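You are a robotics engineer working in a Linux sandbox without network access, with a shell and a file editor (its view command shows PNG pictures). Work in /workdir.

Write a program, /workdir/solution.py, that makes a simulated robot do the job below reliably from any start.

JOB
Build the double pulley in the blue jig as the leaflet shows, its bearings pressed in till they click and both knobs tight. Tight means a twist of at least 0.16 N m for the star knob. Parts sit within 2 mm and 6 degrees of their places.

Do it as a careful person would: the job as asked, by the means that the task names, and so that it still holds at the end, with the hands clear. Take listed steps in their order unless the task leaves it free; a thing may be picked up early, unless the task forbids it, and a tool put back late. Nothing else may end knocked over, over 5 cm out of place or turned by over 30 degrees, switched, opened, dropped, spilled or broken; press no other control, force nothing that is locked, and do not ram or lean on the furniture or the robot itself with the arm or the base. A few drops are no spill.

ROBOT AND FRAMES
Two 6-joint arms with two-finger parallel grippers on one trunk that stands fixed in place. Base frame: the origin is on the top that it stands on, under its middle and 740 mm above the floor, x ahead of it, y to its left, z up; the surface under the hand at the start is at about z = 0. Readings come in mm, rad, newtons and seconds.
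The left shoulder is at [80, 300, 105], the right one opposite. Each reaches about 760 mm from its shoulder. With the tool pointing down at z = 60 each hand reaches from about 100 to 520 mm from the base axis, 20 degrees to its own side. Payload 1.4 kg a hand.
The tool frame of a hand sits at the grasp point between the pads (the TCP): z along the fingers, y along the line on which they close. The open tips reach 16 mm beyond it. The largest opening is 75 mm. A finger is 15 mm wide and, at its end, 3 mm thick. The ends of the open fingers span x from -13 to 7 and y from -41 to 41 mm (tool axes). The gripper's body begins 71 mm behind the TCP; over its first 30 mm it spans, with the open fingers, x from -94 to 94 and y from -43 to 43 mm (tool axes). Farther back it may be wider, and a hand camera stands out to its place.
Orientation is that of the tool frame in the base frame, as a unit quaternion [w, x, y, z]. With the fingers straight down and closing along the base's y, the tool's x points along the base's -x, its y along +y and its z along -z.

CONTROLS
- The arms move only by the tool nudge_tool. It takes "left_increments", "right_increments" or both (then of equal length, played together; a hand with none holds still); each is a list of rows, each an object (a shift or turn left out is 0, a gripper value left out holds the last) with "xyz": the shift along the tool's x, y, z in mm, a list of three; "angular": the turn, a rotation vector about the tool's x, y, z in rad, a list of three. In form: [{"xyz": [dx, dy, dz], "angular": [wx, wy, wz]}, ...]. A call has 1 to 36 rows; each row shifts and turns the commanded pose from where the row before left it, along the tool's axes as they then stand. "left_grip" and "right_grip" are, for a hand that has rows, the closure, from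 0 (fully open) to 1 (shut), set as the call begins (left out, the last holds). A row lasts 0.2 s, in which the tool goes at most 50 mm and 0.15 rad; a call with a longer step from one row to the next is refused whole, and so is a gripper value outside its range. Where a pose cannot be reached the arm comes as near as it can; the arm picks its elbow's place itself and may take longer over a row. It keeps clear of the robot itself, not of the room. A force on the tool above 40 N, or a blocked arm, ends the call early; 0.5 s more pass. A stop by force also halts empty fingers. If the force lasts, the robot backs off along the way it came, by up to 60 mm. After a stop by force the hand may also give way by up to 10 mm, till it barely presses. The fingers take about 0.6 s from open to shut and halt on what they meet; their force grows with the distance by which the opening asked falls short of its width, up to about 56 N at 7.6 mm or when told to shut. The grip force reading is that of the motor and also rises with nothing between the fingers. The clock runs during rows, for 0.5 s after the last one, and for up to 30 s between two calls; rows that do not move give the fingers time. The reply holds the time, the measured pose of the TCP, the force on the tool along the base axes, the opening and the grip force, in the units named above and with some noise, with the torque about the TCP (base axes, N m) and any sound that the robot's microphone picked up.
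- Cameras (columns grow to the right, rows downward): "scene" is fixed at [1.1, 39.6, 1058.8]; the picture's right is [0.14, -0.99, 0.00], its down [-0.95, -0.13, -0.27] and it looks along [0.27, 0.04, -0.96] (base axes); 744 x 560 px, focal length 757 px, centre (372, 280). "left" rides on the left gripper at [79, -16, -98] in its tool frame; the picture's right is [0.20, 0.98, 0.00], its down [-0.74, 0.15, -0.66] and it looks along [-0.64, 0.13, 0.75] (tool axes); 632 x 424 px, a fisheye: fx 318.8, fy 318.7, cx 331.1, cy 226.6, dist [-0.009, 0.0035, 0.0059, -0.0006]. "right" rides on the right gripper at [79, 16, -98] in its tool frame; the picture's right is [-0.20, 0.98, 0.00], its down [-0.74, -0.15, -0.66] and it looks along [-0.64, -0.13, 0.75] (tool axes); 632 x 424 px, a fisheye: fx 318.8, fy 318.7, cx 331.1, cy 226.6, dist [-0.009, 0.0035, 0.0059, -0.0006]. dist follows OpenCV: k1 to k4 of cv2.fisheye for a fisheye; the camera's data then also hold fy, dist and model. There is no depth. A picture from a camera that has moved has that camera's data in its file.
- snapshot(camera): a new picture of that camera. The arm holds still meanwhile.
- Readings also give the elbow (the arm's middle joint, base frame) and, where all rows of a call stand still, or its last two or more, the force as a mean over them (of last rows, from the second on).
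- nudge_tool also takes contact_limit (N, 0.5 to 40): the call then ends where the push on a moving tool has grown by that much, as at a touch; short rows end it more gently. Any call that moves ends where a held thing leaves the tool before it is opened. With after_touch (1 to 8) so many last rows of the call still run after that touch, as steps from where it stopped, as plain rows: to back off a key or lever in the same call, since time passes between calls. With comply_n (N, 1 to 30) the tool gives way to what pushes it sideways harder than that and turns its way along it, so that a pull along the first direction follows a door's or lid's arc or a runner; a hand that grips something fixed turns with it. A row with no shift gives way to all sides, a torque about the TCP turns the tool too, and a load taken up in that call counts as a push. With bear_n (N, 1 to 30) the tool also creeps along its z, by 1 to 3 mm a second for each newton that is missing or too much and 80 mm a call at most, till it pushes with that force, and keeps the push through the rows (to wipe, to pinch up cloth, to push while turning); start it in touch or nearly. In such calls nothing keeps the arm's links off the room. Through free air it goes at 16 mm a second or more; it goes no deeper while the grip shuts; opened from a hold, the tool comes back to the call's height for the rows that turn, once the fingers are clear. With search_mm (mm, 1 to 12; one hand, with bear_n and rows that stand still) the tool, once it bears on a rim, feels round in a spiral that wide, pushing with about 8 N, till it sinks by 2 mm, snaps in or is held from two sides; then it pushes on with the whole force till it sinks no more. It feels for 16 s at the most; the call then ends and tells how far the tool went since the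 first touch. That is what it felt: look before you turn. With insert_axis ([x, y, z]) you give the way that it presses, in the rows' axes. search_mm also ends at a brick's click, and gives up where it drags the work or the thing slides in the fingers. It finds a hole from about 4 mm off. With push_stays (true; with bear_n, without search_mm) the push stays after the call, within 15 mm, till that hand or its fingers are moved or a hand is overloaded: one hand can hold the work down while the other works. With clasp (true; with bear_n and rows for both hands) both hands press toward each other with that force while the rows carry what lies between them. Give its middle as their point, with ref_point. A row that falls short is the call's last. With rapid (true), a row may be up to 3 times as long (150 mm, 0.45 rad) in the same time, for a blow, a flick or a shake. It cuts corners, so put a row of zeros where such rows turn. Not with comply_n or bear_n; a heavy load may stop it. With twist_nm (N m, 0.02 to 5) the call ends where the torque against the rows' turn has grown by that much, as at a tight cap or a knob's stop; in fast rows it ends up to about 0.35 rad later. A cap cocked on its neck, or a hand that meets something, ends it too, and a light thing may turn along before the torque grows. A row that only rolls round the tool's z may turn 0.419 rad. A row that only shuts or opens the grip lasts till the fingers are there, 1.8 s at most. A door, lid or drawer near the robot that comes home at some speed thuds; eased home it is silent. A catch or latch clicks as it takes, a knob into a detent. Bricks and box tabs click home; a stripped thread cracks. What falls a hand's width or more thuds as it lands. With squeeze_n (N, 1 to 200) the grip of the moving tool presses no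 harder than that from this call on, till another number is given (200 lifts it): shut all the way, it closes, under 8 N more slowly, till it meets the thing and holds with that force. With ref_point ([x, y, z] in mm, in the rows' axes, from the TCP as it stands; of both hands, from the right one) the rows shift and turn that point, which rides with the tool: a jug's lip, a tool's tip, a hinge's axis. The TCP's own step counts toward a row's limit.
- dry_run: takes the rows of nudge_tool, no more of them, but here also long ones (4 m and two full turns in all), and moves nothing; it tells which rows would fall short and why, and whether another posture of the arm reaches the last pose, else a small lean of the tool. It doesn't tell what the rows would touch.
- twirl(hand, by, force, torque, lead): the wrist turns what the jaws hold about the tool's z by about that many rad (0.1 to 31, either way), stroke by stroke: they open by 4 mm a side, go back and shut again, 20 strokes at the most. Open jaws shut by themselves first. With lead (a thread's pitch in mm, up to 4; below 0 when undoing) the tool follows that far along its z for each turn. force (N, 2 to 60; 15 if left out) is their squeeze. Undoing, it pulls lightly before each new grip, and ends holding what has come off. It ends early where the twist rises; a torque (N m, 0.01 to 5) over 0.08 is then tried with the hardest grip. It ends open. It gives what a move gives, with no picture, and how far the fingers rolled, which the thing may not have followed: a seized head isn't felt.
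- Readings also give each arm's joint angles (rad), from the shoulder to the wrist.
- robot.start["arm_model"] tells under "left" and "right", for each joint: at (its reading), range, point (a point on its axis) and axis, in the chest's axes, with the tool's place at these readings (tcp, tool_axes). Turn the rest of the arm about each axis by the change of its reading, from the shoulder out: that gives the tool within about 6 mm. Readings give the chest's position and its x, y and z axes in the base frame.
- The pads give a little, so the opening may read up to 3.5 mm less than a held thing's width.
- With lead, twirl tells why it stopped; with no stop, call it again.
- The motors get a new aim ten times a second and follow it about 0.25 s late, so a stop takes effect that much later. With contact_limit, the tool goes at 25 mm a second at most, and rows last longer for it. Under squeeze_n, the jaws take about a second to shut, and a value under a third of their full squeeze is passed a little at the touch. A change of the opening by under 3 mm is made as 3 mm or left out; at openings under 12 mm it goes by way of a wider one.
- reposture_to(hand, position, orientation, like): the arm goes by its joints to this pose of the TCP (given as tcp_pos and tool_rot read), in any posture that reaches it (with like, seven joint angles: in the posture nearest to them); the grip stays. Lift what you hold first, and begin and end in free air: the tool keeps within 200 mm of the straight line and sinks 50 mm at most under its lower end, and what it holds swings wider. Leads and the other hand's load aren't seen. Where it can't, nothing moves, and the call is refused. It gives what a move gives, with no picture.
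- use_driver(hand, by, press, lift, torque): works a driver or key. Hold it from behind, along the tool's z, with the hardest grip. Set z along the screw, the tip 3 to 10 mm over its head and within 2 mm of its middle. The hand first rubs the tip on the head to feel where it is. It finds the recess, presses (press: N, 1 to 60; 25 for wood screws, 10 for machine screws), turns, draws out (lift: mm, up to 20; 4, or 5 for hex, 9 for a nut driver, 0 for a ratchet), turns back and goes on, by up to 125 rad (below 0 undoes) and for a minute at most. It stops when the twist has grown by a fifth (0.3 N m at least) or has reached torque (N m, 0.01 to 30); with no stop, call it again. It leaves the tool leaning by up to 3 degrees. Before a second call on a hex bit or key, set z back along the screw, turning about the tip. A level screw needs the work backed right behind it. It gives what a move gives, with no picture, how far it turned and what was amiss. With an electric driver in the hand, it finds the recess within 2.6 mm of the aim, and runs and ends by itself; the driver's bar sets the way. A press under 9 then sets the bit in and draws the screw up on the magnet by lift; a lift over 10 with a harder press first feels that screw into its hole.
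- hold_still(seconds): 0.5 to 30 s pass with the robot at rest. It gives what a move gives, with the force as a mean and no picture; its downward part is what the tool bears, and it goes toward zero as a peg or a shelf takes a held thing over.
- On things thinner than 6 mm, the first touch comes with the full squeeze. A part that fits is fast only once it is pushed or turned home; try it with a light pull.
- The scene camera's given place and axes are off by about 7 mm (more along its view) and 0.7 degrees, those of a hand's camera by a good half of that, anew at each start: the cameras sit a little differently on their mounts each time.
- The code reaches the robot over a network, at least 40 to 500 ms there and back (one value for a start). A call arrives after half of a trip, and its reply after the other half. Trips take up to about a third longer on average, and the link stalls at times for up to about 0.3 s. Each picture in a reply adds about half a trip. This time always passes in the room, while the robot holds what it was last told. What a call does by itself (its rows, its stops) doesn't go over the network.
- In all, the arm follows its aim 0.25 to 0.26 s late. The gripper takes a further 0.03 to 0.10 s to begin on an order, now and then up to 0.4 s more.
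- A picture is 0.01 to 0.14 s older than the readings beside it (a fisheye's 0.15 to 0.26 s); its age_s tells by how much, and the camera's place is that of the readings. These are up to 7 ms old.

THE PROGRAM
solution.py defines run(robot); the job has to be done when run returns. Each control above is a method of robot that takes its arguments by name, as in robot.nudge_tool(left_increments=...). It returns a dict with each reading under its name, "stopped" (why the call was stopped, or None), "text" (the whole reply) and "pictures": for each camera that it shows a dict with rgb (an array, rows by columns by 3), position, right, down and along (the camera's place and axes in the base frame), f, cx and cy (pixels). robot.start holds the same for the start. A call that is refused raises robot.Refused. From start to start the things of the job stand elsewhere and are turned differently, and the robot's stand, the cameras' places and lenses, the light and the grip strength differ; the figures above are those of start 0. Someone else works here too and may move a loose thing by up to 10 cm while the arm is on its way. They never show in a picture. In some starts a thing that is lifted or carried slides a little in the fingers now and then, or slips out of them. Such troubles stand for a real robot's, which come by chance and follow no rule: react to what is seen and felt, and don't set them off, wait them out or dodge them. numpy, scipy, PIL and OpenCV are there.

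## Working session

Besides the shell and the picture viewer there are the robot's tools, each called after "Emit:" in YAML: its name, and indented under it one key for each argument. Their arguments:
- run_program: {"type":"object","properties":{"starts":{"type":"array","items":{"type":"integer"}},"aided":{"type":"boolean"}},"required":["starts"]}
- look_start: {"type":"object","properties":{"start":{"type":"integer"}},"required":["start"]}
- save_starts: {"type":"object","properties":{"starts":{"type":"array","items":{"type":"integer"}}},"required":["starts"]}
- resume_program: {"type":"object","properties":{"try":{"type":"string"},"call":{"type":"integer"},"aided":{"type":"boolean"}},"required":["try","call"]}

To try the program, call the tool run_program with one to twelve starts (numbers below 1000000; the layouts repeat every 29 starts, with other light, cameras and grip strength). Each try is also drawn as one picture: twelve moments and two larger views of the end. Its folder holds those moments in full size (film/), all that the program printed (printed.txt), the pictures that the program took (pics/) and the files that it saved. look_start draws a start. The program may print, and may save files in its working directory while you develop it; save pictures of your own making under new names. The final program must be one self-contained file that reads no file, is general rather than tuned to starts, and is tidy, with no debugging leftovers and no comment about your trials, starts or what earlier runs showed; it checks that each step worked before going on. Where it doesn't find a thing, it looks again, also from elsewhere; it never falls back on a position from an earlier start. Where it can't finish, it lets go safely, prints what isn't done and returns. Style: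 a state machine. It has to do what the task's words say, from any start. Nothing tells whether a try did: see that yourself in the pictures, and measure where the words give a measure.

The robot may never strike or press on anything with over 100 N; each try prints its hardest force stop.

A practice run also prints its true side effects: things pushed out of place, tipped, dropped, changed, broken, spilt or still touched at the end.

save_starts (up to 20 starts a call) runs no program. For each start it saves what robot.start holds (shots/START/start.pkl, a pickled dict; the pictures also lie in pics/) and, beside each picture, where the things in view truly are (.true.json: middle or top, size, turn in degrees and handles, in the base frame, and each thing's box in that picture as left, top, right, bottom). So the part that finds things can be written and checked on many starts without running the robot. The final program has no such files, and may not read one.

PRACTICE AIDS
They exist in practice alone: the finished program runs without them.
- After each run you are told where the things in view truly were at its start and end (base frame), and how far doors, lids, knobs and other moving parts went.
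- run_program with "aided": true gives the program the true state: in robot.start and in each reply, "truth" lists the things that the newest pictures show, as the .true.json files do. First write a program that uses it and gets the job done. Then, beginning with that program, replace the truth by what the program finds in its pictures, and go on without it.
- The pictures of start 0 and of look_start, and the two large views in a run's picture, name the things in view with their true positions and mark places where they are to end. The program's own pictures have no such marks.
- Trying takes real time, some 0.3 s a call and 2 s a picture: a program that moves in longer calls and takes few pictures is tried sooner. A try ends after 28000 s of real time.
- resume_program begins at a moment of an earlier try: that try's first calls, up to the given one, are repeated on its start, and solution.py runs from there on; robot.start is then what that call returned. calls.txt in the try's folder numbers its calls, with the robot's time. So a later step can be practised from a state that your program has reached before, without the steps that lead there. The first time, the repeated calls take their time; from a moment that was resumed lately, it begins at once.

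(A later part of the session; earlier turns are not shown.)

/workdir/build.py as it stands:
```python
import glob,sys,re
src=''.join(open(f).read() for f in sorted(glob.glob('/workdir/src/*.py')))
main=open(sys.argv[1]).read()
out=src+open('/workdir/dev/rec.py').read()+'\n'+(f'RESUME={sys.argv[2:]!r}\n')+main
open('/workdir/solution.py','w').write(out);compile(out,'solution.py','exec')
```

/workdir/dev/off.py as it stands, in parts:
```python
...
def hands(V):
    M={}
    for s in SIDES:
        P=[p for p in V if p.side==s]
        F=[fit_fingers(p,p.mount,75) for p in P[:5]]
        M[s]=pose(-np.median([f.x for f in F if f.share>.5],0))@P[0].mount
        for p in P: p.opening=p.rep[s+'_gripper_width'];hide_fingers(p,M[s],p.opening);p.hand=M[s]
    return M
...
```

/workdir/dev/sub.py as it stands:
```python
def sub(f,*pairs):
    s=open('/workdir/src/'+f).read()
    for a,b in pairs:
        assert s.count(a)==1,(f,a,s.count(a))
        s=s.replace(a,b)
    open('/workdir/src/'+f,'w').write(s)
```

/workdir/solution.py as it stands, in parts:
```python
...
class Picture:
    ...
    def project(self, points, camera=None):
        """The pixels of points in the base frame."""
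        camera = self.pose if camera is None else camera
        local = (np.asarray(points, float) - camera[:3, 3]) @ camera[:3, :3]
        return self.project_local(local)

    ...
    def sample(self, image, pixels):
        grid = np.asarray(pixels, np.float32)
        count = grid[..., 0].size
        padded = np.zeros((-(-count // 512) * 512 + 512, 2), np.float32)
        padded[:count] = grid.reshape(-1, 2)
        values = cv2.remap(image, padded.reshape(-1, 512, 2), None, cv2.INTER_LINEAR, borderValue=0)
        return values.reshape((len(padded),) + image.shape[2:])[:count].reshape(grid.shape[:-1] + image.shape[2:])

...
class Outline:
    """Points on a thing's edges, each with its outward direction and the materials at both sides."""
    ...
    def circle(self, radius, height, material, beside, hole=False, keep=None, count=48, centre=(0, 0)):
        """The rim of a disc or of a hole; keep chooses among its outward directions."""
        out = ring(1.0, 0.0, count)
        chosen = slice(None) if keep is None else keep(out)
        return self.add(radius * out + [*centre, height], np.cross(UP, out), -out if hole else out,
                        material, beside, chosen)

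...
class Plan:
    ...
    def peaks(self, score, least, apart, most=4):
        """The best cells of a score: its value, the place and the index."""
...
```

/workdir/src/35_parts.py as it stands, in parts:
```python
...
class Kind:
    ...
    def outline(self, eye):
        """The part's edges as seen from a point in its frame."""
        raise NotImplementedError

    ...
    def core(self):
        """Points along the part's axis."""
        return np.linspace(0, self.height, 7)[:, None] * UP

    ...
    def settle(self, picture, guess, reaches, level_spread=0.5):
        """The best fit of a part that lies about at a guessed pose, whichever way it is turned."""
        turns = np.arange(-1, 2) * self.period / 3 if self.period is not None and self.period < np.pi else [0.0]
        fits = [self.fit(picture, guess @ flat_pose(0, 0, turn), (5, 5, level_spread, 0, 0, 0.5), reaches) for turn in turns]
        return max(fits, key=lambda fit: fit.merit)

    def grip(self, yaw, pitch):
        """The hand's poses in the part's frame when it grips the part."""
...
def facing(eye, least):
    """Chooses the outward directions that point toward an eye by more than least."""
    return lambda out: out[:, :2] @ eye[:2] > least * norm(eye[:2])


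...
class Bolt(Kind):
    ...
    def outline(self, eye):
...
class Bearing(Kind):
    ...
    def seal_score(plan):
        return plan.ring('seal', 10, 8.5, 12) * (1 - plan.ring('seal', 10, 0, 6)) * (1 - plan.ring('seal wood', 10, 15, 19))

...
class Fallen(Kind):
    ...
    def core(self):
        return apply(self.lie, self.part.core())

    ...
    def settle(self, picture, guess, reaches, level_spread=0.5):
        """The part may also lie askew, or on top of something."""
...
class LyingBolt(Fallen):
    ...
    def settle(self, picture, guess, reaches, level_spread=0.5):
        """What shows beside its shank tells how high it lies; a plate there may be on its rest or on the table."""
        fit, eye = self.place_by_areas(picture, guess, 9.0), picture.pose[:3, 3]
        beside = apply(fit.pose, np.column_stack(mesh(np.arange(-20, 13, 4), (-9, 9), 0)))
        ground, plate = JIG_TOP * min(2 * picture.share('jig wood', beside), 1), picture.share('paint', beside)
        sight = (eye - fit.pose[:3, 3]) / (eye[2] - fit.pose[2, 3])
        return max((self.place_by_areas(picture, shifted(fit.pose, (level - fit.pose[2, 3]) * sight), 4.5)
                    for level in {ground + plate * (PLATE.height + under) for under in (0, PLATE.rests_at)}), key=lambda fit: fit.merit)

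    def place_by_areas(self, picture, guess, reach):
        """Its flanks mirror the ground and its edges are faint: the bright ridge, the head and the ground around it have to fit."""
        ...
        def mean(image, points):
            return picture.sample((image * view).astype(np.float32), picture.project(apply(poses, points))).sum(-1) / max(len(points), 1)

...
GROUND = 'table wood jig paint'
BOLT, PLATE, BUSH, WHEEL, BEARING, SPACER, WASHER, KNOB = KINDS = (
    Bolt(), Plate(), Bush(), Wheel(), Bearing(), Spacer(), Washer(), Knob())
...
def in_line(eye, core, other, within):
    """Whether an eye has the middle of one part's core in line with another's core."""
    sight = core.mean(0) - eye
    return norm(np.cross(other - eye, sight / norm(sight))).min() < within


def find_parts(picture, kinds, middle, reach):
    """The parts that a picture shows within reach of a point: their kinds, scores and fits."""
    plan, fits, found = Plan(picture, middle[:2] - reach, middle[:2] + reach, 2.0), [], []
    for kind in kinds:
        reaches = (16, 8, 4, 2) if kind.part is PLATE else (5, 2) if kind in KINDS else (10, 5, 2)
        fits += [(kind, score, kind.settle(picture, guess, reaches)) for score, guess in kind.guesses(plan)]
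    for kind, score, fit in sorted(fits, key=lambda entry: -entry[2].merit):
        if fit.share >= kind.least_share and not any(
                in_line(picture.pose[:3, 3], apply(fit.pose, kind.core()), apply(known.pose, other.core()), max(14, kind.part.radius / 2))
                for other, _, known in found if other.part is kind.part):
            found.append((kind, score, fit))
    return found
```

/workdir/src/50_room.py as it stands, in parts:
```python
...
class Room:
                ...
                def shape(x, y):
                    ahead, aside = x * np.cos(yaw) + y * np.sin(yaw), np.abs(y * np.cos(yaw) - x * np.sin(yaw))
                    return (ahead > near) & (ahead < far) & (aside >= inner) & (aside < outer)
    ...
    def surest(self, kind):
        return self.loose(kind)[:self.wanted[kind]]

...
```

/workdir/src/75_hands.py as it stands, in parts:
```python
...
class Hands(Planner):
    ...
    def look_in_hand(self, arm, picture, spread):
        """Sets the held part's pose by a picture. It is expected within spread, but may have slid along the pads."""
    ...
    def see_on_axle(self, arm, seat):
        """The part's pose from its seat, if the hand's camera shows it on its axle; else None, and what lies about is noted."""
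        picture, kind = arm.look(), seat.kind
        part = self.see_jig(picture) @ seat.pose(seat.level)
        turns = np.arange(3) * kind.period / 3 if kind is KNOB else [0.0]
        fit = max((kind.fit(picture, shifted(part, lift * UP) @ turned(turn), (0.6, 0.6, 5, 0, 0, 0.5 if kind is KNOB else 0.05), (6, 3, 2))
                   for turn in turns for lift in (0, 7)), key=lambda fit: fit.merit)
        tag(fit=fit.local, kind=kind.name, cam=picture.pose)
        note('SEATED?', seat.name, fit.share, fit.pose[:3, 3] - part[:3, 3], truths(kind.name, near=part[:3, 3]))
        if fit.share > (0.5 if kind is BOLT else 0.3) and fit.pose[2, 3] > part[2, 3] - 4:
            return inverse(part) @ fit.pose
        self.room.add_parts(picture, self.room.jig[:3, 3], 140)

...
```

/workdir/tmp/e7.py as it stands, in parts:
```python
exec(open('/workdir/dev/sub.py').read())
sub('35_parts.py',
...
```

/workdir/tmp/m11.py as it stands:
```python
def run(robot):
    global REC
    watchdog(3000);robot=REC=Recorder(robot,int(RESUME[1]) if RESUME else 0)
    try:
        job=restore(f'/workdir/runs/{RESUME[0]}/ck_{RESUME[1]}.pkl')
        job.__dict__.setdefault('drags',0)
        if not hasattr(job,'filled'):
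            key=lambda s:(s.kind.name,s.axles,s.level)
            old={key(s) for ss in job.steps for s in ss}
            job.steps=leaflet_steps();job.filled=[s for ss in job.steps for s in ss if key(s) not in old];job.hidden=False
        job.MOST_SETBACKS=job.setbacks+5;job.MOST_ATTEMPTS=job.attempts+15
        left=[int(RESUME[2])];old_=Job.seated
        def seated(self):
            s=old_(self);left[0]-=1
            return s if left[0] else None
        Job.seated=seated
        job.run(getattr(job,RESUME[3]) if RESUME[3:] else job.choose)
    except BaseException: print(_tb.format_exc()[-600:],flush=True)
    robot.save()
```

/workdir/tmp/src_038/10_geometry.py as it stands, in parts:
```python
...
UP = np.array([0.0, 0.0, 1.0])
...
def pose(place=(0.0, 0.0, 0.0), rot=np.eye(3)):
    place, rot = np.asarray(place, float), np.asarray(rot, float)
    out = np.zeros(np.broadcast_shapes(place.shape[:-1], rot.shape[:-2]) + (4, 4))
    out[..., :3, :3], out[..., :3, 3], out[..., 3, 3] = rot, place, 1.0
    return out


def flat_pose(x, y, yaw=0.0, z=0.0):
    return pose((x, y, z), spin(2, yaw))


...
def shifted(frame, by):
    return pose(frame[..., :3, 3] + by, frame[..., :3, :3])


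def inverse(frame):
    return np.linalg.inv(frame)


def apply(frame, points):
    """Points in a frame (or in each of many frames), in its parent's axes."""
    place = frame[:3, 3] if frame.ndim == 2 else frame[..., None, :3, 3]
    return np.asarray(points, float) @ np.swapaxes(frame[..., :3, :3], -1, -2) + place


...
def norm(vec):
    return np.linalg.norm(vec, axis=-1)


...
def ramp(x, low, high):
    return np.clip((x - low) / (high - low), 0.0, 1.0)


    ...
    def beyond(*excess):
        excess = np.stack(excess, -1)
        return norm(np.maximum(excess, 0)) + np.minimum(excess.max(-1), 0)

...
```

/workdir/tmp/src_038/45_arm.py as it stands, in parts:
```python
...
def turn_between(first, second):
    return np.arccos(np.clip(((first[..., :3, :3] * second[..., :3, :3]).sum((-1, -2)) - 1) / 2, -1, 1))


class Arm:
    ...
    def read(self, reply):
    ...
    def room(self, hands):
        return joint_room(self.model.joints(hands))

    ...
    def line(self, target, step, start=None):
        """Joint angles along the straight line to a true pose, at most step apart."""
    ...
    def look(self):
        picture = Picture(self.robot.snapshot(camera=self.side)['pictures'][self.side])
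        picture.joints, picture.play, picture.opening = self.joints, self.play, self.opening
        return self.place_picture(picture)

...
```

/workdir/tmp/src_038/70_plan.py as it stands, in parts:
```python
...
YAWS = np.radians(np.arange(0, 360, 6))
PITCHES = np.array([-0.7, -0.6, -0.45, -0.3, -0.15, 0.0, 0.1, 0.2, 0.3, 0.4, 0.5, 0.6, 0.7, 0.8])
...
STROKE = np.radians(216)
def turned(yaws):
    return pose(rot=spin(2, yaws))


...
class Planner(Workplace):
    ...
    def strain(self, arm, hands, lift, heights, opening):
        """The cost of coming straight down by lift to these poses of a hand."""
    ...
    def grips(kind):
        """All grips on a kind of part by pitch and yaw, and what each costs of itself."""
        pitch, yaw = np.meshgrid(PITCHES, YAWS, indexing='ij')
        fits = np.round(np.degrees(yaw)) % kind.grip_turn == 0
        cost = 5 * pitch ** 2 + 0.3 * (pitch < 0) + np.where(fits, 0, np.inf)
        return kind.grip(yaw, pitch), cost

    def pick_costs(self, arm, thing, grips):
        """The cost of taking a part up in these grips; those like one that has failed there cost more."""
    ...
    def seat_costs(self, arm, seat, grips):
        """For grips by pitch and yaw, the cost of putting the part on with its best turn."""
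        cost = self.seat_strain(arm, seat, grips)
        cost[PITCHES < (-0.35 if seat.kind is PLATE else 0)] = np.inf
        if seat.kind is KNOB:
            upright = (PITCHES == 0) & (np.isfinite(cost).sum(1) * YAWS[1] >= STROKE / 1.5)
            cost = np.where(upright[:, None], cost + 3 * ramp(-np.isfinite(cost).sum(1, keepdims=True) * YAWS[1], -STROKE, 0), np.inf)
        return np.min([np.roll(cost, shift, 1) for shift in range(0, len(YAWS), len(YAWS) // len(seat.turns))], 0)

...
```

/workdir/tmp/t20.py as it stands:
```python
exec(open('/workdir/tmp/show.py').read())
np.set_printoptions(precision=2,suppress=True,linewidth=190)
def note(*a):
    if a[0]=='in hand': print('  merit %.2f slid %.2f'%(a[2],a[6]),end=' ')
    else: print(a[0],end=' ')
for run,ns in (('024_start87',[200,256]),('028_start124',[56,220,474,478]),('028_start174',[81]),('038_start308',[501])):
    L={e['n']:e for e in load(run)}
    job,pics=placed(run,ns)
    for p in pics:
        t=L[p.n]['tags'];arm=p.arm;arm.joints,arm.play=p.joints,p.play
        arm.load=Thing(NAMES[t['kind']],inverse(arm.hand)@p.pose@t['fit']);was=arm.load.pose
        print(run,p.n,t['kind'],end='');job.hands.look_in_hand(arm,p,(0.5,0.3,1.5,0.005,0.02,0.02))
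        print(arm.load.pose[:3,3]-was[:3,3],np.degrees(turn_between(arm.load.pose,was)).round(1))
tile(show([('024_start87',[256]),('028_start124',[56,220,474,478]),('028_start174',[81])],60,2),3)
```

View /workdir/tmp/a.png

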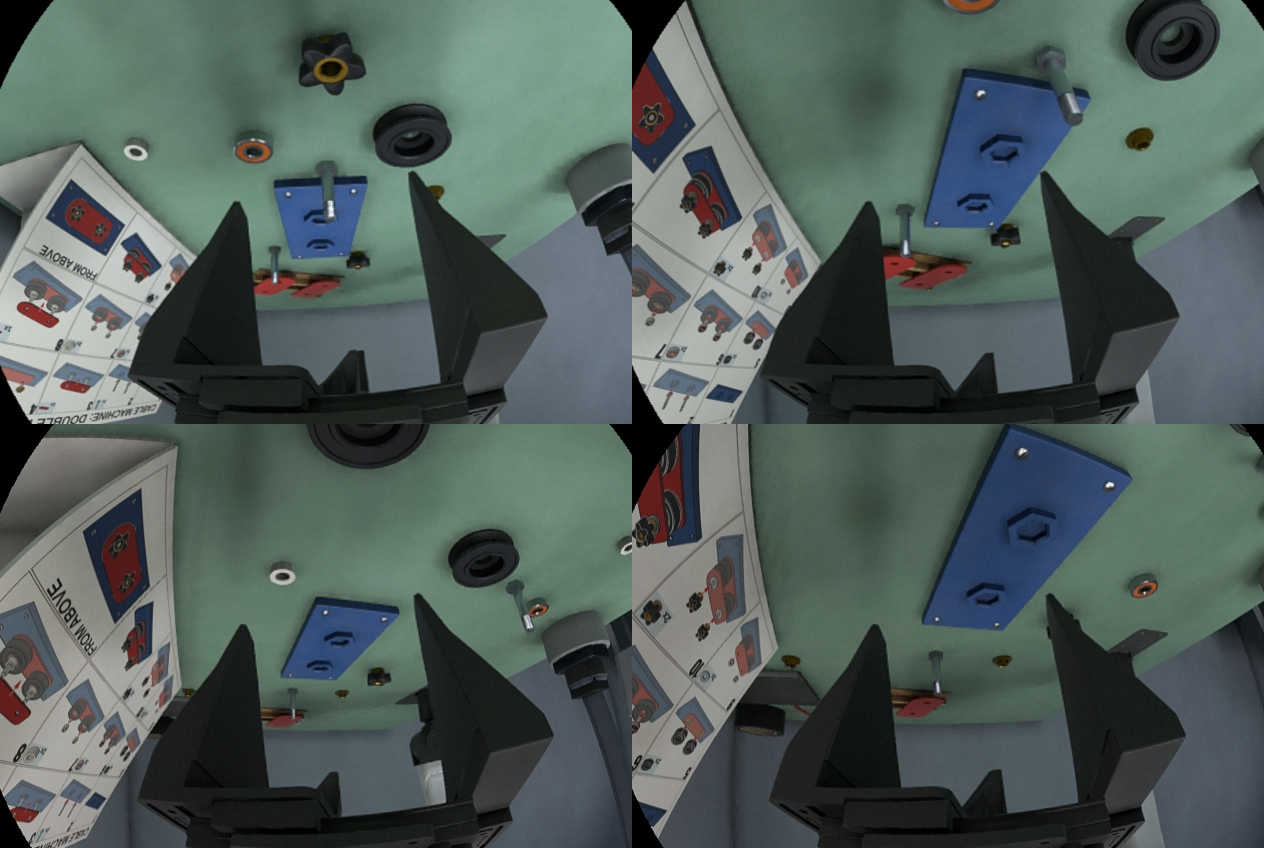

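```bash
cd /workdir && sed -i "s/('024_start87',\[200,256\]),//; s/('024_start87',\[256\]),//" tmp/t20.py && python3 tmp/t20.py
```

```text
028_start124 56 axle bolt  merit 0.09 slid 0.92 SLID [ 0.82 -0.12 21.05] 3.1
028_start124 220 axle bolt  merit 0.27 slid 0.33 [0. 0. 0.] 0.0
028_start124 474 ball bearing  merit 0.21 slid 0.22 [0. 0. 0.] 0.0
028_start124 478 ball bearing  merit 0.15 slid 0.15 [0. 0. 0.] 0.0
028_start174 81 axle bolt  merit 0.30 slid 0.27 [ 0.06  0.07 -0.02] 0.1
038_start308 501 star knob  merit 0.07 slid 0.71 SLID [-1.58 -0.15 11.74] 11.8
```

View /workdir/tmp/a.png

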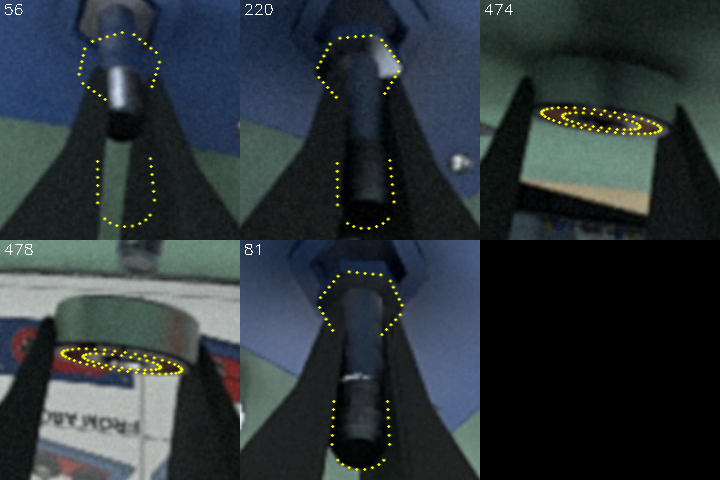

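```bash
cd /workdir && ls runs/038_start307 | grep ck_ | tr '\n' ' '; python3 build.py tmp/m11.py 038_start307 174 3
```

```text
ck_102.pkl ck_134.pkl ck_168.pkl ck_171.pkl ck_174.pkl ck_192.pkl ck_212.pkl ck_233.pkl ck_253.pkl ck_273.pkl ck_307.pkl ck_309.pkl ck_311.pkl ck_313.pkl ck_315.pkl ck_317.pkl ck_319.pkl ck_322.pkl ck_324.pkl ck_343.pkl ck_362.pkl ck_364.pkl ck_366.pkl ck_388.pkl ck_390.pkl ck_393.pkl ck_395.pkl ck_397.pkl ck_416.pkl ck_418.pkl ck_52.pkl ck_77.pkl 
```

Emit:
resume_program:
  try: "038_start307"
  call: 174
  aided: true

```text
start 307: the program ran to its end; ended at 499 s after 191 calls; force stops 0; side effects: none; picture: runs/039_start307/film.png
truly, at the start (base frame, mm): side plate middle [339.0, 464.0, 18.0], turned -76.0 degrees; side plate middle [426.0, 486.0, 18.0], turned -76.0 degrees; axle bolt middle [304.0, 260.0, 26.0], turned 11.0 degrees; flanged bush middle [496.0, 352.0, 5.0], turned -47.0 degrees; pulley wheel middle [208.0, -8.0, 8.0], turned -100.0 degrees; spacer middle [315.0, -45.0, 4.0], turned 27.0 degrees; washer middle [356.0, -195.0, 17.0], turned -99.0 degrees; axle bolt middle [243.0, 377.0, 26.0], turned -44.0 degrees; flanged bush middle [346.0, 273.0, 5.0], turned 174.0 degrees; pulley wheel middle [202.0, -128.0, 8.0], turned 175.0 degrees; spacer middle [197.0, -235.0, 4.0], turned 0.0 degrees; washer middle [407.0, -203.0, 17.0], turned -99.0 degrees; ball bearing middle [445.0, -279.0, 5.0], turned 102.0 degrees; star knob middle [391.0, -65.0, 11.0], turned -21.0 degrees; ball bearing middle [442.0, 56.0, 5.0], turned 153.0 degrees; star knob middle [186.0, 110.0, 11.0], turned -134.0 degrees
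truly, at the end (base frame, mm): side plate middle [328.0, 126.0, 18.0], turned -90.0 degrees; side plate middle [426.0, 486.0, 18.0], turned -76.0 degrees; axle bolt middle [328.0, 165.0, 36.0], turned 149.0 degrees; flanged bush middle [496.0, 352.0, 5.0], turned -47.0 degrees; pulley wheel middle [208.0, -8.0, 8.0], turned -100.0 degrees; spacer middle [315.0, -45.0, 4.0], turned 27.0 degrees; washer middle [356.0, -195.0, 17.0], turned -99.0 degrees; axle bolt middle [328.0, 85.0, 36.0], turned -30.0 degrees; flanged bush middle [346.0, 273.0, 5.0], turned 174.0 degrees; pulley wheel middle [202.0, -128.0, 8.0], turned 175.0 degrees; spacer middle [197.0, -235.0, 4.0], turned 0.0 degrees; washer middle [407.0, -203.0, 17.0], turned -99.0 degrees; ball bearing middle [445.0, -279.0, 5.0], turned 102.0 degrees; star knob middle [391.0, -65.0, 11.0], turned -21.0 degrees; ball bearing middle [442.0, 56.0, 5.0], turned 153.0 degrees; star knob middle [186.0, 110.0, 11.0], turned -134.0 degrees
```

```bash
cd /workdir && python3 final.py && awk 'length>140' solution.py | wc -l && awk 'length>130' solution.py | wc -l && awk 'length>120' solution.py | wc -l && grep -n '#' solution.py | grep -v -- '-----' ; sed -n 1,200p solution.py
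```

```text
lines 2592 longest 158 undefined []
unused []
6
29
80
18:# Poses and kinematics. Lengths are in mm, angles in rad, poses are 4 x 4.
203:# Pictures: lens, colours, and fitting outlines to edges.
476:# The fingers, as the hand's camera sees them. The hand's frame has the tool's
477:# axes; the fingertips' ends lie TIP beyond its origin.
577:# The jig. Its frame lies on the table under its middle, x away from the robot.
635:# The parts. A part's frame lies in the middle of its underside, z up.
1058:# Where a hand truly is, learnt from pictures of the jig.
1130:# An arm: moves to true poses, grips and looks.
1323:# The room: what lies where, and how near a hand would come to it.
1575:# The workplace: both arms, their ways through the room, and looking round.
1801:# The leaflet's steps, and which hand takes what in which grip.
2003:# Taking parts up, putting them on, and pressing.
2214:# Screwing a knob on.
2324:# The job, as a state machine: each state does its step and returns the next.
"""Builds the double pulley in the blue jig.

The hands' cameras find the jig, the parts and each arm's own errors. A state machine (Job) then follows the leaflet:
bolts, plate, bushes, wheels, bearings, spacers, plate, washers, knobs. Each part is looked at before the grip, in the
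hand and in its seat; the bearings are pressed till they click, and the knobs turned till the twist rises. A part that
has been moved or dropped is looked for again, and tipped upright if it has fallen over.
"""


from types import SimpleNamespace

import numpy as np
import cv2
from scipy.spatial import ConvexHull
from scipy.spatial.transform import Rotation

# ----------------------------------------------------------------------------
# Poses and kinematics. Lengths are in mm, angles in rad, poses are 4 x 4.
# ----------------------------------------------------------------------------

SIDES = {'left': 1.0, 'right': -1.0}
DOWN = np.diag([-1.0, 1.0, -1.0])
UP = np.array([0.0, 0.0, 1.0])
JOINT_LOW = np.array([-2.5, -1.536, -1.536, -3.1, -1.536, -2.059])
JOINT_HIGH = np.array([2.5, 2.059, 1.483, -0.035, 1.536, 2.059])
LINKS = np.array([[20, 0, 0], [0, 0, 264], [245, 0, 60], [0, 0, -74], [0, 0, 0], [-44, 0, -166.3]])
AXES = (2, 1, 1, 1, 0, 2)


def spin(axis, angle):
    """Rotation matrices about a coordinate axis, for one angle or many."""
    c, s = np.cos(angle), np.sin(angle)
    i, j = (axis + 1) % 3, (axis + 2) % 3
    rot = np.zeros(np.shape(angle) + (3, 3))
    rot[..., axis, axis] = 1.0
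    rot[..., i, i] = rot[..., j, j] = c
    rot[..., j, i], rot[..., i, j] = s, -s
    return rot


def from_rotvec(vec):
    return Rotation.from_rotvec(vec).as_matrix()


def to_rotvec(rot):
    return Rotation.from_matrix(rot).as_rotvec()


def pose(place=(0.0, 0.0, 0.0), rot=np.eye(3)):
    place, rot = np.asarray(place, float), np.asarray(rot, float)
    out = np.zeros(np.broadcast_shapes(place.shape[:-1], rot.shape[:-2]) + (4, 4))
    out[..., :3, :3], out[..., :3, 3], out[..., 3, 3] = rot, place, 1.0
    return out


def flat_pose(x, y, yaw=0.0, z=0.0):
    return pose((x, y, z), spin(2, yaw))


def small_pose(six):
    """The pose for a shift and a rotation vector."""
    return pose(six[:3], from_rotvec(six[3:]))


def shifted(frame, by):
    return pose(frame[..., :3, 3] + by, frame[..., :3, :3])


def inverse(frame):
    return np.linalg.inv(frame)


def apply(frame, points):
    """Points in a frame (or in each of many frames), in its parent's axes."""
    place = frame[:3, 3] if frame.ndim == 2 else frame[..., None, :3, 3]
    return np.asarray(points, float) @ np.swapaxes(frame[..., :3, :3], -1, -2) + place


def yaw_of(frame):
    return np.arctan2(frame[1, 0], frame[0, 0])


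def tool_rot(yaw, pitch=0.0):
    """Fingers down, closing level; pitch leans them away from the camera."""
    return spin(2, yaw) @ spin(1, -np.asarray(pitch)) @ DOWN


def wrap(angle, period=2 * np.pi):
    return (angle + period / 2) % period - period / 2


def norm(vec):
    return np.linalg.norm(vec, axis=-1)


def mesh(*ranges):
    return [grid.ravel() for grid in np.meshgrid(*ranges, indexing='ij')]


def ramp(x, low, high):
    return np.clip((x - low) / (high - low), 0.0, 1.0)


def shoulder(side):
    return np.array([60.0, 300.0 * SIDES[side], 105.0])


def chain(side, joints):
    """The joints' places and axes, and the tool's pose, by the arm's drawing."""
    joints = np.asarray(joints, float)
    place, rot = shoulder(side) + 0 * joints[..., :3], np.eye(3)
    places, axes = [], []
    for k, axis in enumerate(AXES):
        rot = rot @ spin(axis, joints[..., k])
        places.append(place)
        axes.append(rot[..., axis])
        place = place + rot @ LINKS[k]
    return np.stack(places, -2), np.stack(axes, -2), pose(place, rot @ DOWN)


def forward(side, joints):
    return chain(side, joints)[2]


def backward(side, tool):
    """The joint angles for tool poses; NaN where the arm is too short."""
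    rot = tool[..., :3, :3] @ DOWN
    wrist = tool[..., :3, 3] - rot @ LINKS[5] - shoulder(side)
    swing = np.arctan2(wrist[..., 1], wrist[..., 0])
    rest = spin(2, -swing) @ rot
    lean = np.arcsin(np.clip(-rest[..., 1, 2], -1, 1))
    slope = np.arctan2(rest[..., 0, 2], rest[..., 2, 2])
    roll = np.arctan2(rest[..., 1, 0], rest[..., 1, 1])
    out = np.hypot(wrist[..., 0], wrist[..., 1]) - 20 + 74 * np.sin(slope)
    high = wrist[..., 2] + 74 * np.cos(slope)
    upper, lower, span = 264.0, np.hypot(245, 60), np.hypot(out, high)
    cosine = (upper ** 2 + span ** 2 - lower ** 2) / (2 * upper * span)
    lift = np.arctan2(out, high) - np.arccos(np.where(np.abs(cosine) < 1, cosine, np.nan))
    fore = np.arctan2(60, 245) - np.arctan2(high - upper * np.cos(lift), out - upper * np.sin(lift))
    return np.stack([swing, lift, fore - lift, slope - fore, lean, roll], -1)


def joint_room(joints):
    """How far the joints are from their ends; below 0 out of reach."""
    room = np.minimum(joints - JOINT_LOW, JOINT_HIGH - joints)
    room[..., 2] = np.minimum(room[..., 2], joints[..., 2] + 1.1)
    return np.nan_to_num(room.min(-1), nan=-1.0)


def finger_points(opening):
    """Points on the fingers, in the tool's frame."""
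    return np.array([(x, sign * (opening / 2 + y), z) for sign in (-1, 1)
                     for z, far, thick in ((16, -6.4, 2.8), (4, -16, 5), (-11, -29, 7.6), (-24, -41, 13), (-37, -52, 18), (-55, -52, 25))
                     for x in np.linspace(6.4, far, 3) for y in (0, thick)])


def body_gap(side, joints, opening):
    """How far a hand keeps from the robot's post and its foot, and from the arms' bases and upper arms."""
    def beyond(*excess):
        excess = np.stack(excess, -1)
        return norm(np.maximum(excess, 0)) + np.minimum(excess.max(-1), 0)

    places, _, tool = chain(side, joints)
    slides = [(x, sign * (opening / 2 + 17), -67, 12) for x in (-8, -83) for sign in (-1, 1)]
    balls = np.vstack([np.pad(finger_points(opening)[1::2], ((0, 0), (0, 1))), slides,
                       (84, -18 * SIDES[side], -118, 16), (-44, 0, -75, 50), (0, 0, -117, 34), (-44, 0, -166, 35)])
    centres = apply(tool, balls[:, :3])
    x, y, z = centres[..., 0], np.abs(centres[..., 1]), centres[..., 2]
    upper = places[..., 2:3, :] - places[..., 1:2, :]
    share = np.clip(((centres - places[..., 1:2, :]) * upper).sum(-1) / norm(upper) ** 2, 0, 1)
    gaps = (np.hypot(x + 5, y) - 22, beyond(np.hypot(x, y) - 47, z - 76), beyond(np.abs(x - 64) - 34, np.abs(y - 300) - 110, z - 59),
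            beyond(np.hypot(x - 58, y - 300) - 45, z - 127), norm(centres[..., :2] - shoulder(side)[:2] * [1, -1]) - 50,
            norm(centres - places[..., 1:2, :] - share[..., None] * upper) - 48)
    return np.nan_to_num((np.min(gaps, 0) - balls[:, 3]).min(-1))


def gravity_torques(side, joints):
    """Roughly what the arm's weight puts on each joint, in N m."""
    places, axes, tool = chain(side, joints)
    at = [places[..., k, :] for k in range(6)]
    masses = ((1.2, (at[1] + at[2]) / 2, 1), (1.0, (at[2] + at[3]) / 2, 2), (0.45, at[3], 2),
              (0.4, at[4], 3), (0.8, at[5] + 60 * tool[..., :3, 2], 5))
    torques = np.zeros(np.shape(joints))
    for mass, centre, last in masses:
        torque = (np.cross(centre[..., None, :] - places, -9.81e-3 * mass * UP) * axes).sum(-1)
        torques[..., :last + 1] += torque[..., :last + 1]
    return torques


def least_squares(residuals, guess, rounds=6, robust=None):
    """Gauss-Newton; with robust, residuals far over that size count little."""
    x = np.array(guess, float)
    for _ in range(rounds):
        now = residuals(x)
        slopes = np.stack([(residuals(x + step) - now) / 1e-4 for step in 1e-4 * np.eye(len(x))], 1)
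        weights = 1 / (1 + (now / robust) ** 2) if robust is not None else np.ones(len(now))
        weighted = slopes * weights[:, None]
        x = x - np.linalg.solve(weighted.T @ slopes + 1e-9 * np.eye(len(x)), weighted.T @ now)
    return x
```

```bash
cd /workdir && grep -n '.\{131,\}' src/*.py | grep -v -E 'note\(|# dev' | sed 's/^src.//'
```

```text
10_geometry.py:144:                     for z, far, thick in ((16, -6.4, 2.8), (4, -16, 5), (-11, -29, 7.6), (-24, -41, 13), (-37, -52, 18), (-55, -52, 25))
10_geometry.py:162:    gaps = (np.hypot(x + 5, y) - 22, beyond(np.hypot(x, y) - 47, z - 76), beyond(np.abs(x - 64) - 34, np.abs(y - 300) - 110, z - 59),
35_parts.py:206:        return Outline().circle(self.shape[0], 10, 'seal', 'other', count=40).circle(self.shape[1], 10, 'seal', 'other', True, count=28)
35_parts.py:223:            return Outline().circle(self.shape[0], 8, 'white', 'darker', count=36).circle(self.shape[1], 8, 'white', 'darker', True, count=24)
35_parts.py:225:        return outline.circle(self.shape[0], 0, 'grey', 'any', keep=facing(eye, 0.3), count=40).circle(self.shape[1], 8, 'grey', 'any', True, count=24)
35_parts.py:243:        return Outline().circle(self.shape[0], 2.5, steel, 'other', count=40).circle(self.shape[1], 2.5, steel, 'other', True, count=20)
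35_parts.py:250:    pieces = [(np.vstack([rod(3.8, 9, 19.5, 12) + 14.7 * out, rod(6, 8.5, 20.5, 12) + 8.5 * out]), 'black', 'other') for out in ring(1.0, 0.0, 5)]
35_parts.py:262:        outline = Outline().circle(insert, top, 'brass glare', 'darker', count=28).circle(hole, top, 'brass glare', 'darker', True, count=16)
35_parts.py:321:        flat = self.fit(picture, super().settle(picture, guess, reaches, level_spread).pose, (3, 3, level_spread, 0, 0, 0.3), (4, 2))
35_parts.py:346:        return [(score, flat_pose(*place)) for score, place, _ in plan.peaks(BEARING.seal_score(plan), self.least_score, 20, most)]
35_parts.py:367:                    for level in {ground + plate * (PLATE.height + under) for under in (0, PLATE.rests_at)}), key=lambda fit: fit.merit)
35_parts.py:370:        """Its flanks mirror the ground and its edges are faint: the bright ridge, the head and the ground around it have to fit."""
35_parts.py:376:            return picture.sample((image * view).astype(np.float32), picture.project(apply(poses, points))).sum(-1) / max(len(points), 1)
35_parts.py:379:        plain = np.max([colours[name] * ramp(colours.value / (np.average(around.value, weights=around[name] + 1e-6) + 1e-3), 0.72, 0.92)
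35_parts.py:418:                in_line(picture.pose[:3, 3], apply(fit.pose, kind.core()), apply(known.pose, other.core()), max(14, kind.part.radius / 2))
45_arm.py:33:        self.clicks += any(line.startswith('heard') and ('snap' in line or 'click' in line) for line in reply['text'].splitlines())
50_room.py:97:        loose = [thing for part in self.wanted for thing in self.surest(part) if part is not kind.part or (thing.kind is BOLT and kind.tilt)]
50_room.py:112:            thing = next((thing for thing in self.things if thing.kind.part is kind.part and norm(thing.middle - new.middle) < 15), new)
60_survey.py:112:        farthest = {(rests[:, :2, 3] @ (ahead, aside * SIDES[other.side])).argmax() for ahead, aside in ((1, 0.1), (0, 1), (-1, 0.1))}
70_plan.py:91:            cost = np.where(upright[:, None], cost + 3 * ramp(-np.isfinite(cost).sum(1, keepdims=True) * YAWS[1], -STROKE, 0), np.inf)
70_plan.py:96:        """For a tipped part at these poses in the hand, by the hand's pitch: how low the hand can go, and the cost of letting go."""
70_plan.py:112:        """The cheapest way to fill one of the seats, bearing in mind the other; a fallen part goes first. None if there is none."""
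70_plan.py:148:        return shifts[(np.min(picks, (0, 2, 3)) + new_rubs + rubs[-1].max(-1) / 2 + rubs.mean((0, 2)) + norm(shifts) / 50).argmin()]
70_plan.py:157:        costs = np.array([self.strain(arm, np.array([hands, shifted(hands, shift)]), 25, heights, self.DRAG_OPENING).max(0) + pitch
70_plan.py:183:                onward = np.minimum(onward, costs[row, column] + self.strain(other, spots @ grips[row, column], 25, heights, kind.gape))
75_hands.py:69:        arm.load, thing.pose = thing, pose((inverse(arm.hand) @ thing.pose)[:3, 3] * [1, 0, 1], (inverse(arm.hand) @ thing.pose)[:3, :3])
75_hands.py:74:            self.look_in_hand(arm, arm.look(), (2.5, 0.5, 1.0, 0.01, 0.01, 0.1) if kind in KINDS else (2.5, 0.5, 2.5, 0.05, 0.1, 0.1))
75_hands.py:126:        fit = max((kind.fit(picture, shifted(part, lift * UP) @ turned(turn), (0.6, 0.6, 5, 0, 0, 0.5 if kind is KNOB else 0.05), (6, 3, 2))
80_job.py:102:        if thing not in self.room.things or thing.kind is not kind or turn_between(thing.pose, was) > 1 or hands.pick_costs(arm, thing, grip) > planned + 1.2:
```

```bash
cd /workdir && cat > tmp/e8.py <<'E'
exec(open('dev/sub.py').read())
sub('10_geometry.py',
("""    return np.array([(x, sign * (opening / 2 + y), z) for sign in (-1, 1)
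                     for z, far, thick in ((16, -6.4, 2.8), (4, -16, 5), (-11, -29, 7.6), (-24, -41, 13), (-37, -52, 18), (-55, -52, 25))
""","""    profile = ((16, -6.4, 2.8), (4, -16, 5), (-11, -29, 7.6), (-24, -41, 13), (-37, -52, 18), (-55, -52, 25))
    return np.array([(x, sign * (opening / 2 + y), z) for sign in (-1, 1) for z, far, thick in profile
"""),
("""z - 76), beyond(np.abs(x - 64)""","""z - 76),
            beyond(np.abs(x - 64)"""))
sub('35_parts.py',
("""        return Outline().circle(self.shape[0], 10, 'seal', 'other', count=40).circle(""","""        outline = Outline().circle(self.shape[0], 10, 'seal', 'other', count=40)
        return outline.circle("""),
("""            return Outline().circle(self.shape[0], 8, 'white', 'darker', count=36).circle(""","""            outline = Outline().circle(self.shape[0], 8, 'white', 'darker', count=36)
            return outline.circle("""),
("""        return outline.circle(self.shape[0], 0, 'grey', 'any', keep=facing(eye, 0.3), count=40).circle(""","""        outline.circle(self.shape[0], 0, 'grey', 'any', keep=facing(eye, 0.3), count=40)
        return outline.circle("""),
("""        return Outline().circle(self.shape[0], 2.5, steel, 'other', count=40).circle(""","""        outline = Outline().circle(self.shape[0], 2.5, steel, 'other', count=40)
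        return outline.circle("""),
("""8.5 * out]), 'black', 'other') for out in""","""8.5 * out]), 'black', 'other')
              for out in"""),
("""'darker', count=28).circle(hole""","""'darker', count=28)
        outline.circle(hole"""),
("""        flat = self.fit(picture, super().settle(picture, guess, reaches, level_spread).pose, (3,""","""        rough = super().settle(picture, guess, reaches, level_spread)
        flat = self.fit(picture, rough.pose, (3,"""),
("""        return [(score, flat_pose(*place)) for score, place, _ in plan.peaks(BEARING.seal_score(plan), self.least_score, 20, most)]""",
"""        peaks = plan.peaks(BEARING.seal_score(plan), self.least_score, 20, most)
        return [(score, flat_pose(*place)) for score, place, _ in peaks]"""),
("""        return max((self.place_by_areas(picture, shifted(fit.pose, (level - fit.pose[2, 3]) * sight), 4.5)
                    for level in {ground + plate * (PLATE.height + under) for under in (0, PLATE.rests_at)}), key=lambda fit: fit.merit)""",
"""        levels = {ground + plate * (PLATE.height + under) for under in (0, PLATE.rests_at)}
        fits = [self.place_by_areas(picture, shifted(fit.pose, (level - fit.pose[2, 3]) * sight), 4.5) for level in levels]
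        return max(fits, key=lambda fit: fit.merit)"""),
("Its flanks mirror the ground and its edges are faint: the bright ridge, the head and the ground around it have to fit.","Its flanks mirror the ground, so its bright ridge, its head and the ground around it are fitted, not edges."),
("""            return picture.sample((image * view).astype(np.float32), picture.project(apply(poses, points))).sum(-1)""","""            pixels = picture.project(apply(poses, points))
            return picture.sample((image * view).astype(np.float32), pixels).sum(-1)"""),
("""        plain = np.max([colours[name] * ramp(colours.value / (np.average(around.value, weights=around[name] + 1e-6) + 1e-3), 0.72, 0.92)
                        for name in GROUND.split()], 0)""","""        usual = {name: np.average(around.value, weights=around[name] + 1e-6) + 1e-3 for name in GROUND.split()}
        plain = np.max([colours[name] * ramp(colours.value / value, 0.72, 0.92) for name, value in usual.items()], 0)"""),
("""        if fit.share >= kind.least_share and not any(
                in_line(picture.pose[:3, 3], apply(fit.pose, kind.core()), apply""","""        eye, core = picture.pose[:3, 3], apply(fit.pose, kind.core())
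        if fit.share >= kind.least_share and not any(
                in_line(eye, core, apply"""))
sub('45_arm.py',("""        self.clicks += any(line.startswith('heard') and ('snap' in line or 'click' in line) for line in reply['text'].splitlines())""",
"""        sounds = [line for line in reply['text'].splitlines() if line.startswith('heard')]
        self.clicks += any('snap' in sound or 'click' in sound for sound in sounds)"""))
sub('50_room.py',("""self.surest(part) if part is not""","""self.surest(part)
                 if part is not"""),
("""            thing = next((thing for thing in self.things if thing.kind.part is kind.part and norm(thing.middle - new.middle) < 15), new)""",
"""            thing = next((old for old in self.things if old.kind.part is kind.part and norm(old.middle - new.middle) < 15), new)"""))
sub('60_survey.py',(""".argmax() for ahead, aside in""",""".argmax()
                    for ahead, aside in"""))
sub('70_plan.py',("""            upright = (PITCHES == 0) & (np.isfinite(cost).sum(1) * YAWS[1] >= STROKE / 1.5)
            cost = np.where(upright[:, None], cost + 3 * ramp(-np.isfinite(cost).sum(1, keepdims=True) * YAWS[1], -STROKE, 0), np.inf)""",
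"""            stroke = np.isfinite(cost).sum(1, keepdims=True) * YAWS[1]
            cost = np.where((PITCHES[:, None] == 0) & (stroke >= STROKE / 1.5), cost + 3 * ramp(-stroke, -STROKE, 0), np.inf)"""),
("For a tipped part at these poses in the hand, by the hand's pitch: how low the hand can go, and the cost of letting go.","For a tipped part at these poses in the hand, by pitch: how low the hand can go, and the cost of letting go."),
("The cheapest way to fill one of the seats, bearing in mind the other; a fallen part goes first. None if there is none.","The cheapest way, if any, to fill one of the seats, bearing in mind the other; a fallen part goes first."),
("""        return shifts[(np.min(picks, (0, 2, 3)) + new_rubs + rubs[-1].max(-1) / 2 + rubs.mean((0, 2)) + norm(shifts) / 50).argmin()]""",
"""        costs = np.min(picks, (0, 2, 3)) + new_rubs + rubs[-1].max(-1) / 2 + rubs.mean((0, 2)) + norm(shifts) / 50
        return shifts[costs.argmin()]"""),
("""self.DRAG_OPENING).max(0) + pitch
                          + 0.05""","""self.DRAG_OPENING).max(0)
                          + pitch + 0.05"""),
("""                onward = np.minimum(onward, costs[row, column] + self.strain(other, spots @ grips[row, column], 25, heights, kind.gape))""",
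"""                picking = self.strain(other, spots @ grips[row, column], 25, heights, kind.gape)
                onward = np.minimum(onward, costs[row, column] + picking)"""))
sub('75_hands.py',("""        arm.load, thing.pose = thing, pose((inverse(arm.hand) @ thing.pose)[:3, 3] * [1, 0, 1], (inverse(arm.hand) @ thing.pose)[:3, :3])
        if kind.tilt:
            thing.pose[:3, :3] = grip[:3, :3].T
        else:
            thing.kind = kind.part
            self.look_in_hand(arm, arm.look(), (2.5, 0.5, 1.0, 0.01, 0.01, 0.1) if kind in KINDS else (2.5, 0.5, 2.5, 0.05, 0.1, 0.1))
""","""        held = inverse(arm.hand) @ thing.pose
        arm.load, thing.pose = thing, pose(held[:3, 3] * [1, 0, 1], grip[:3, :3].T if kind.tilt else held[:3, :3])
        if not kind.tilt:
            thing.kind = kind.part
            spread = (2.5, 0.5, 1.0, 0.01, 0.01, 0.1) if kind in KINDS else (2.5, 0.5, 2.5, 0.05, 0.1, 0.1)
            self.look_in_hand(arm, arm.look(), spread)
"""),
("""        turns = np.arange(3) * kind.period / 3 if kind is KNOB else [0.0]
        fit = max((kind.fit(picture, shifted(part, lift * UP) @ turned(turn), (0.6, 0.6, 5, 0, 0, 0.5 if kind is KNOB else 0.05), (6, 3, 2))""",
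"""        turns, turn_spread = (np.arange(3) * kind.period / 3, 0.5) if kind is KNOB else ([0.0], 0.05)
        fit = max((kind.fit(picture, shifted(part, lift * UP) @ turned(turn), (0.6, 0.6, 5, 0, 0, turn_spread), (6, 3, 2))"""))
sub('80_job.py',("""        if thing not in self.room.things or thing.kind is not kind or turn_between(thing.pose, was) > 1 or hands.pick_costs(arm, thing, grip) > planned + 1.2:""",
"""        changed = thing not in self.room.things or thing.kind is not kind or turn_between(thing.pose, was) > 1
        if changed or hands.pick_costs(arm, thing, grip) > planned + 1.2:"""))
E
python3 tmp/e8.py && sed -i "s|text='\\\\n\\\\n\\\\n'.join(open(f).read().strip('\\\\n') for f in sorted(glob.glob('/workdir/src/\*.py')))+'\\\\n'|&\ntext=text.replace('\"\"\"\\\\n\\\\n\\\\nfrom','\"\"\"\\\\n\\\\nfrom',1)|" final.py && python3 final.py && head -12 solution.py && cp -r src tmp/src_040 && cp solution.py tmp/final_040.py
```

```text
lines 2609 longest 130 undefined []
unused []
"""Builds the double pulley in the blue jig.

The hands' cameras find the jig, the parts and each arm's own errors. A state machine (Job) then follows the leaflet:
bolts, plate, bushes, wheels, bearings, spacers, plate, washers, knobs. Each part is looked at before the grip, in the
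hand and in its seat; the bearings are pressed till they click, and the knobs turned till the twist rises. A part that
has been moved or dropped is looked for again, and tipped upright if it has fallen over.
"""

from types import SimpleNamespace

import numpy as np
import cv2
```

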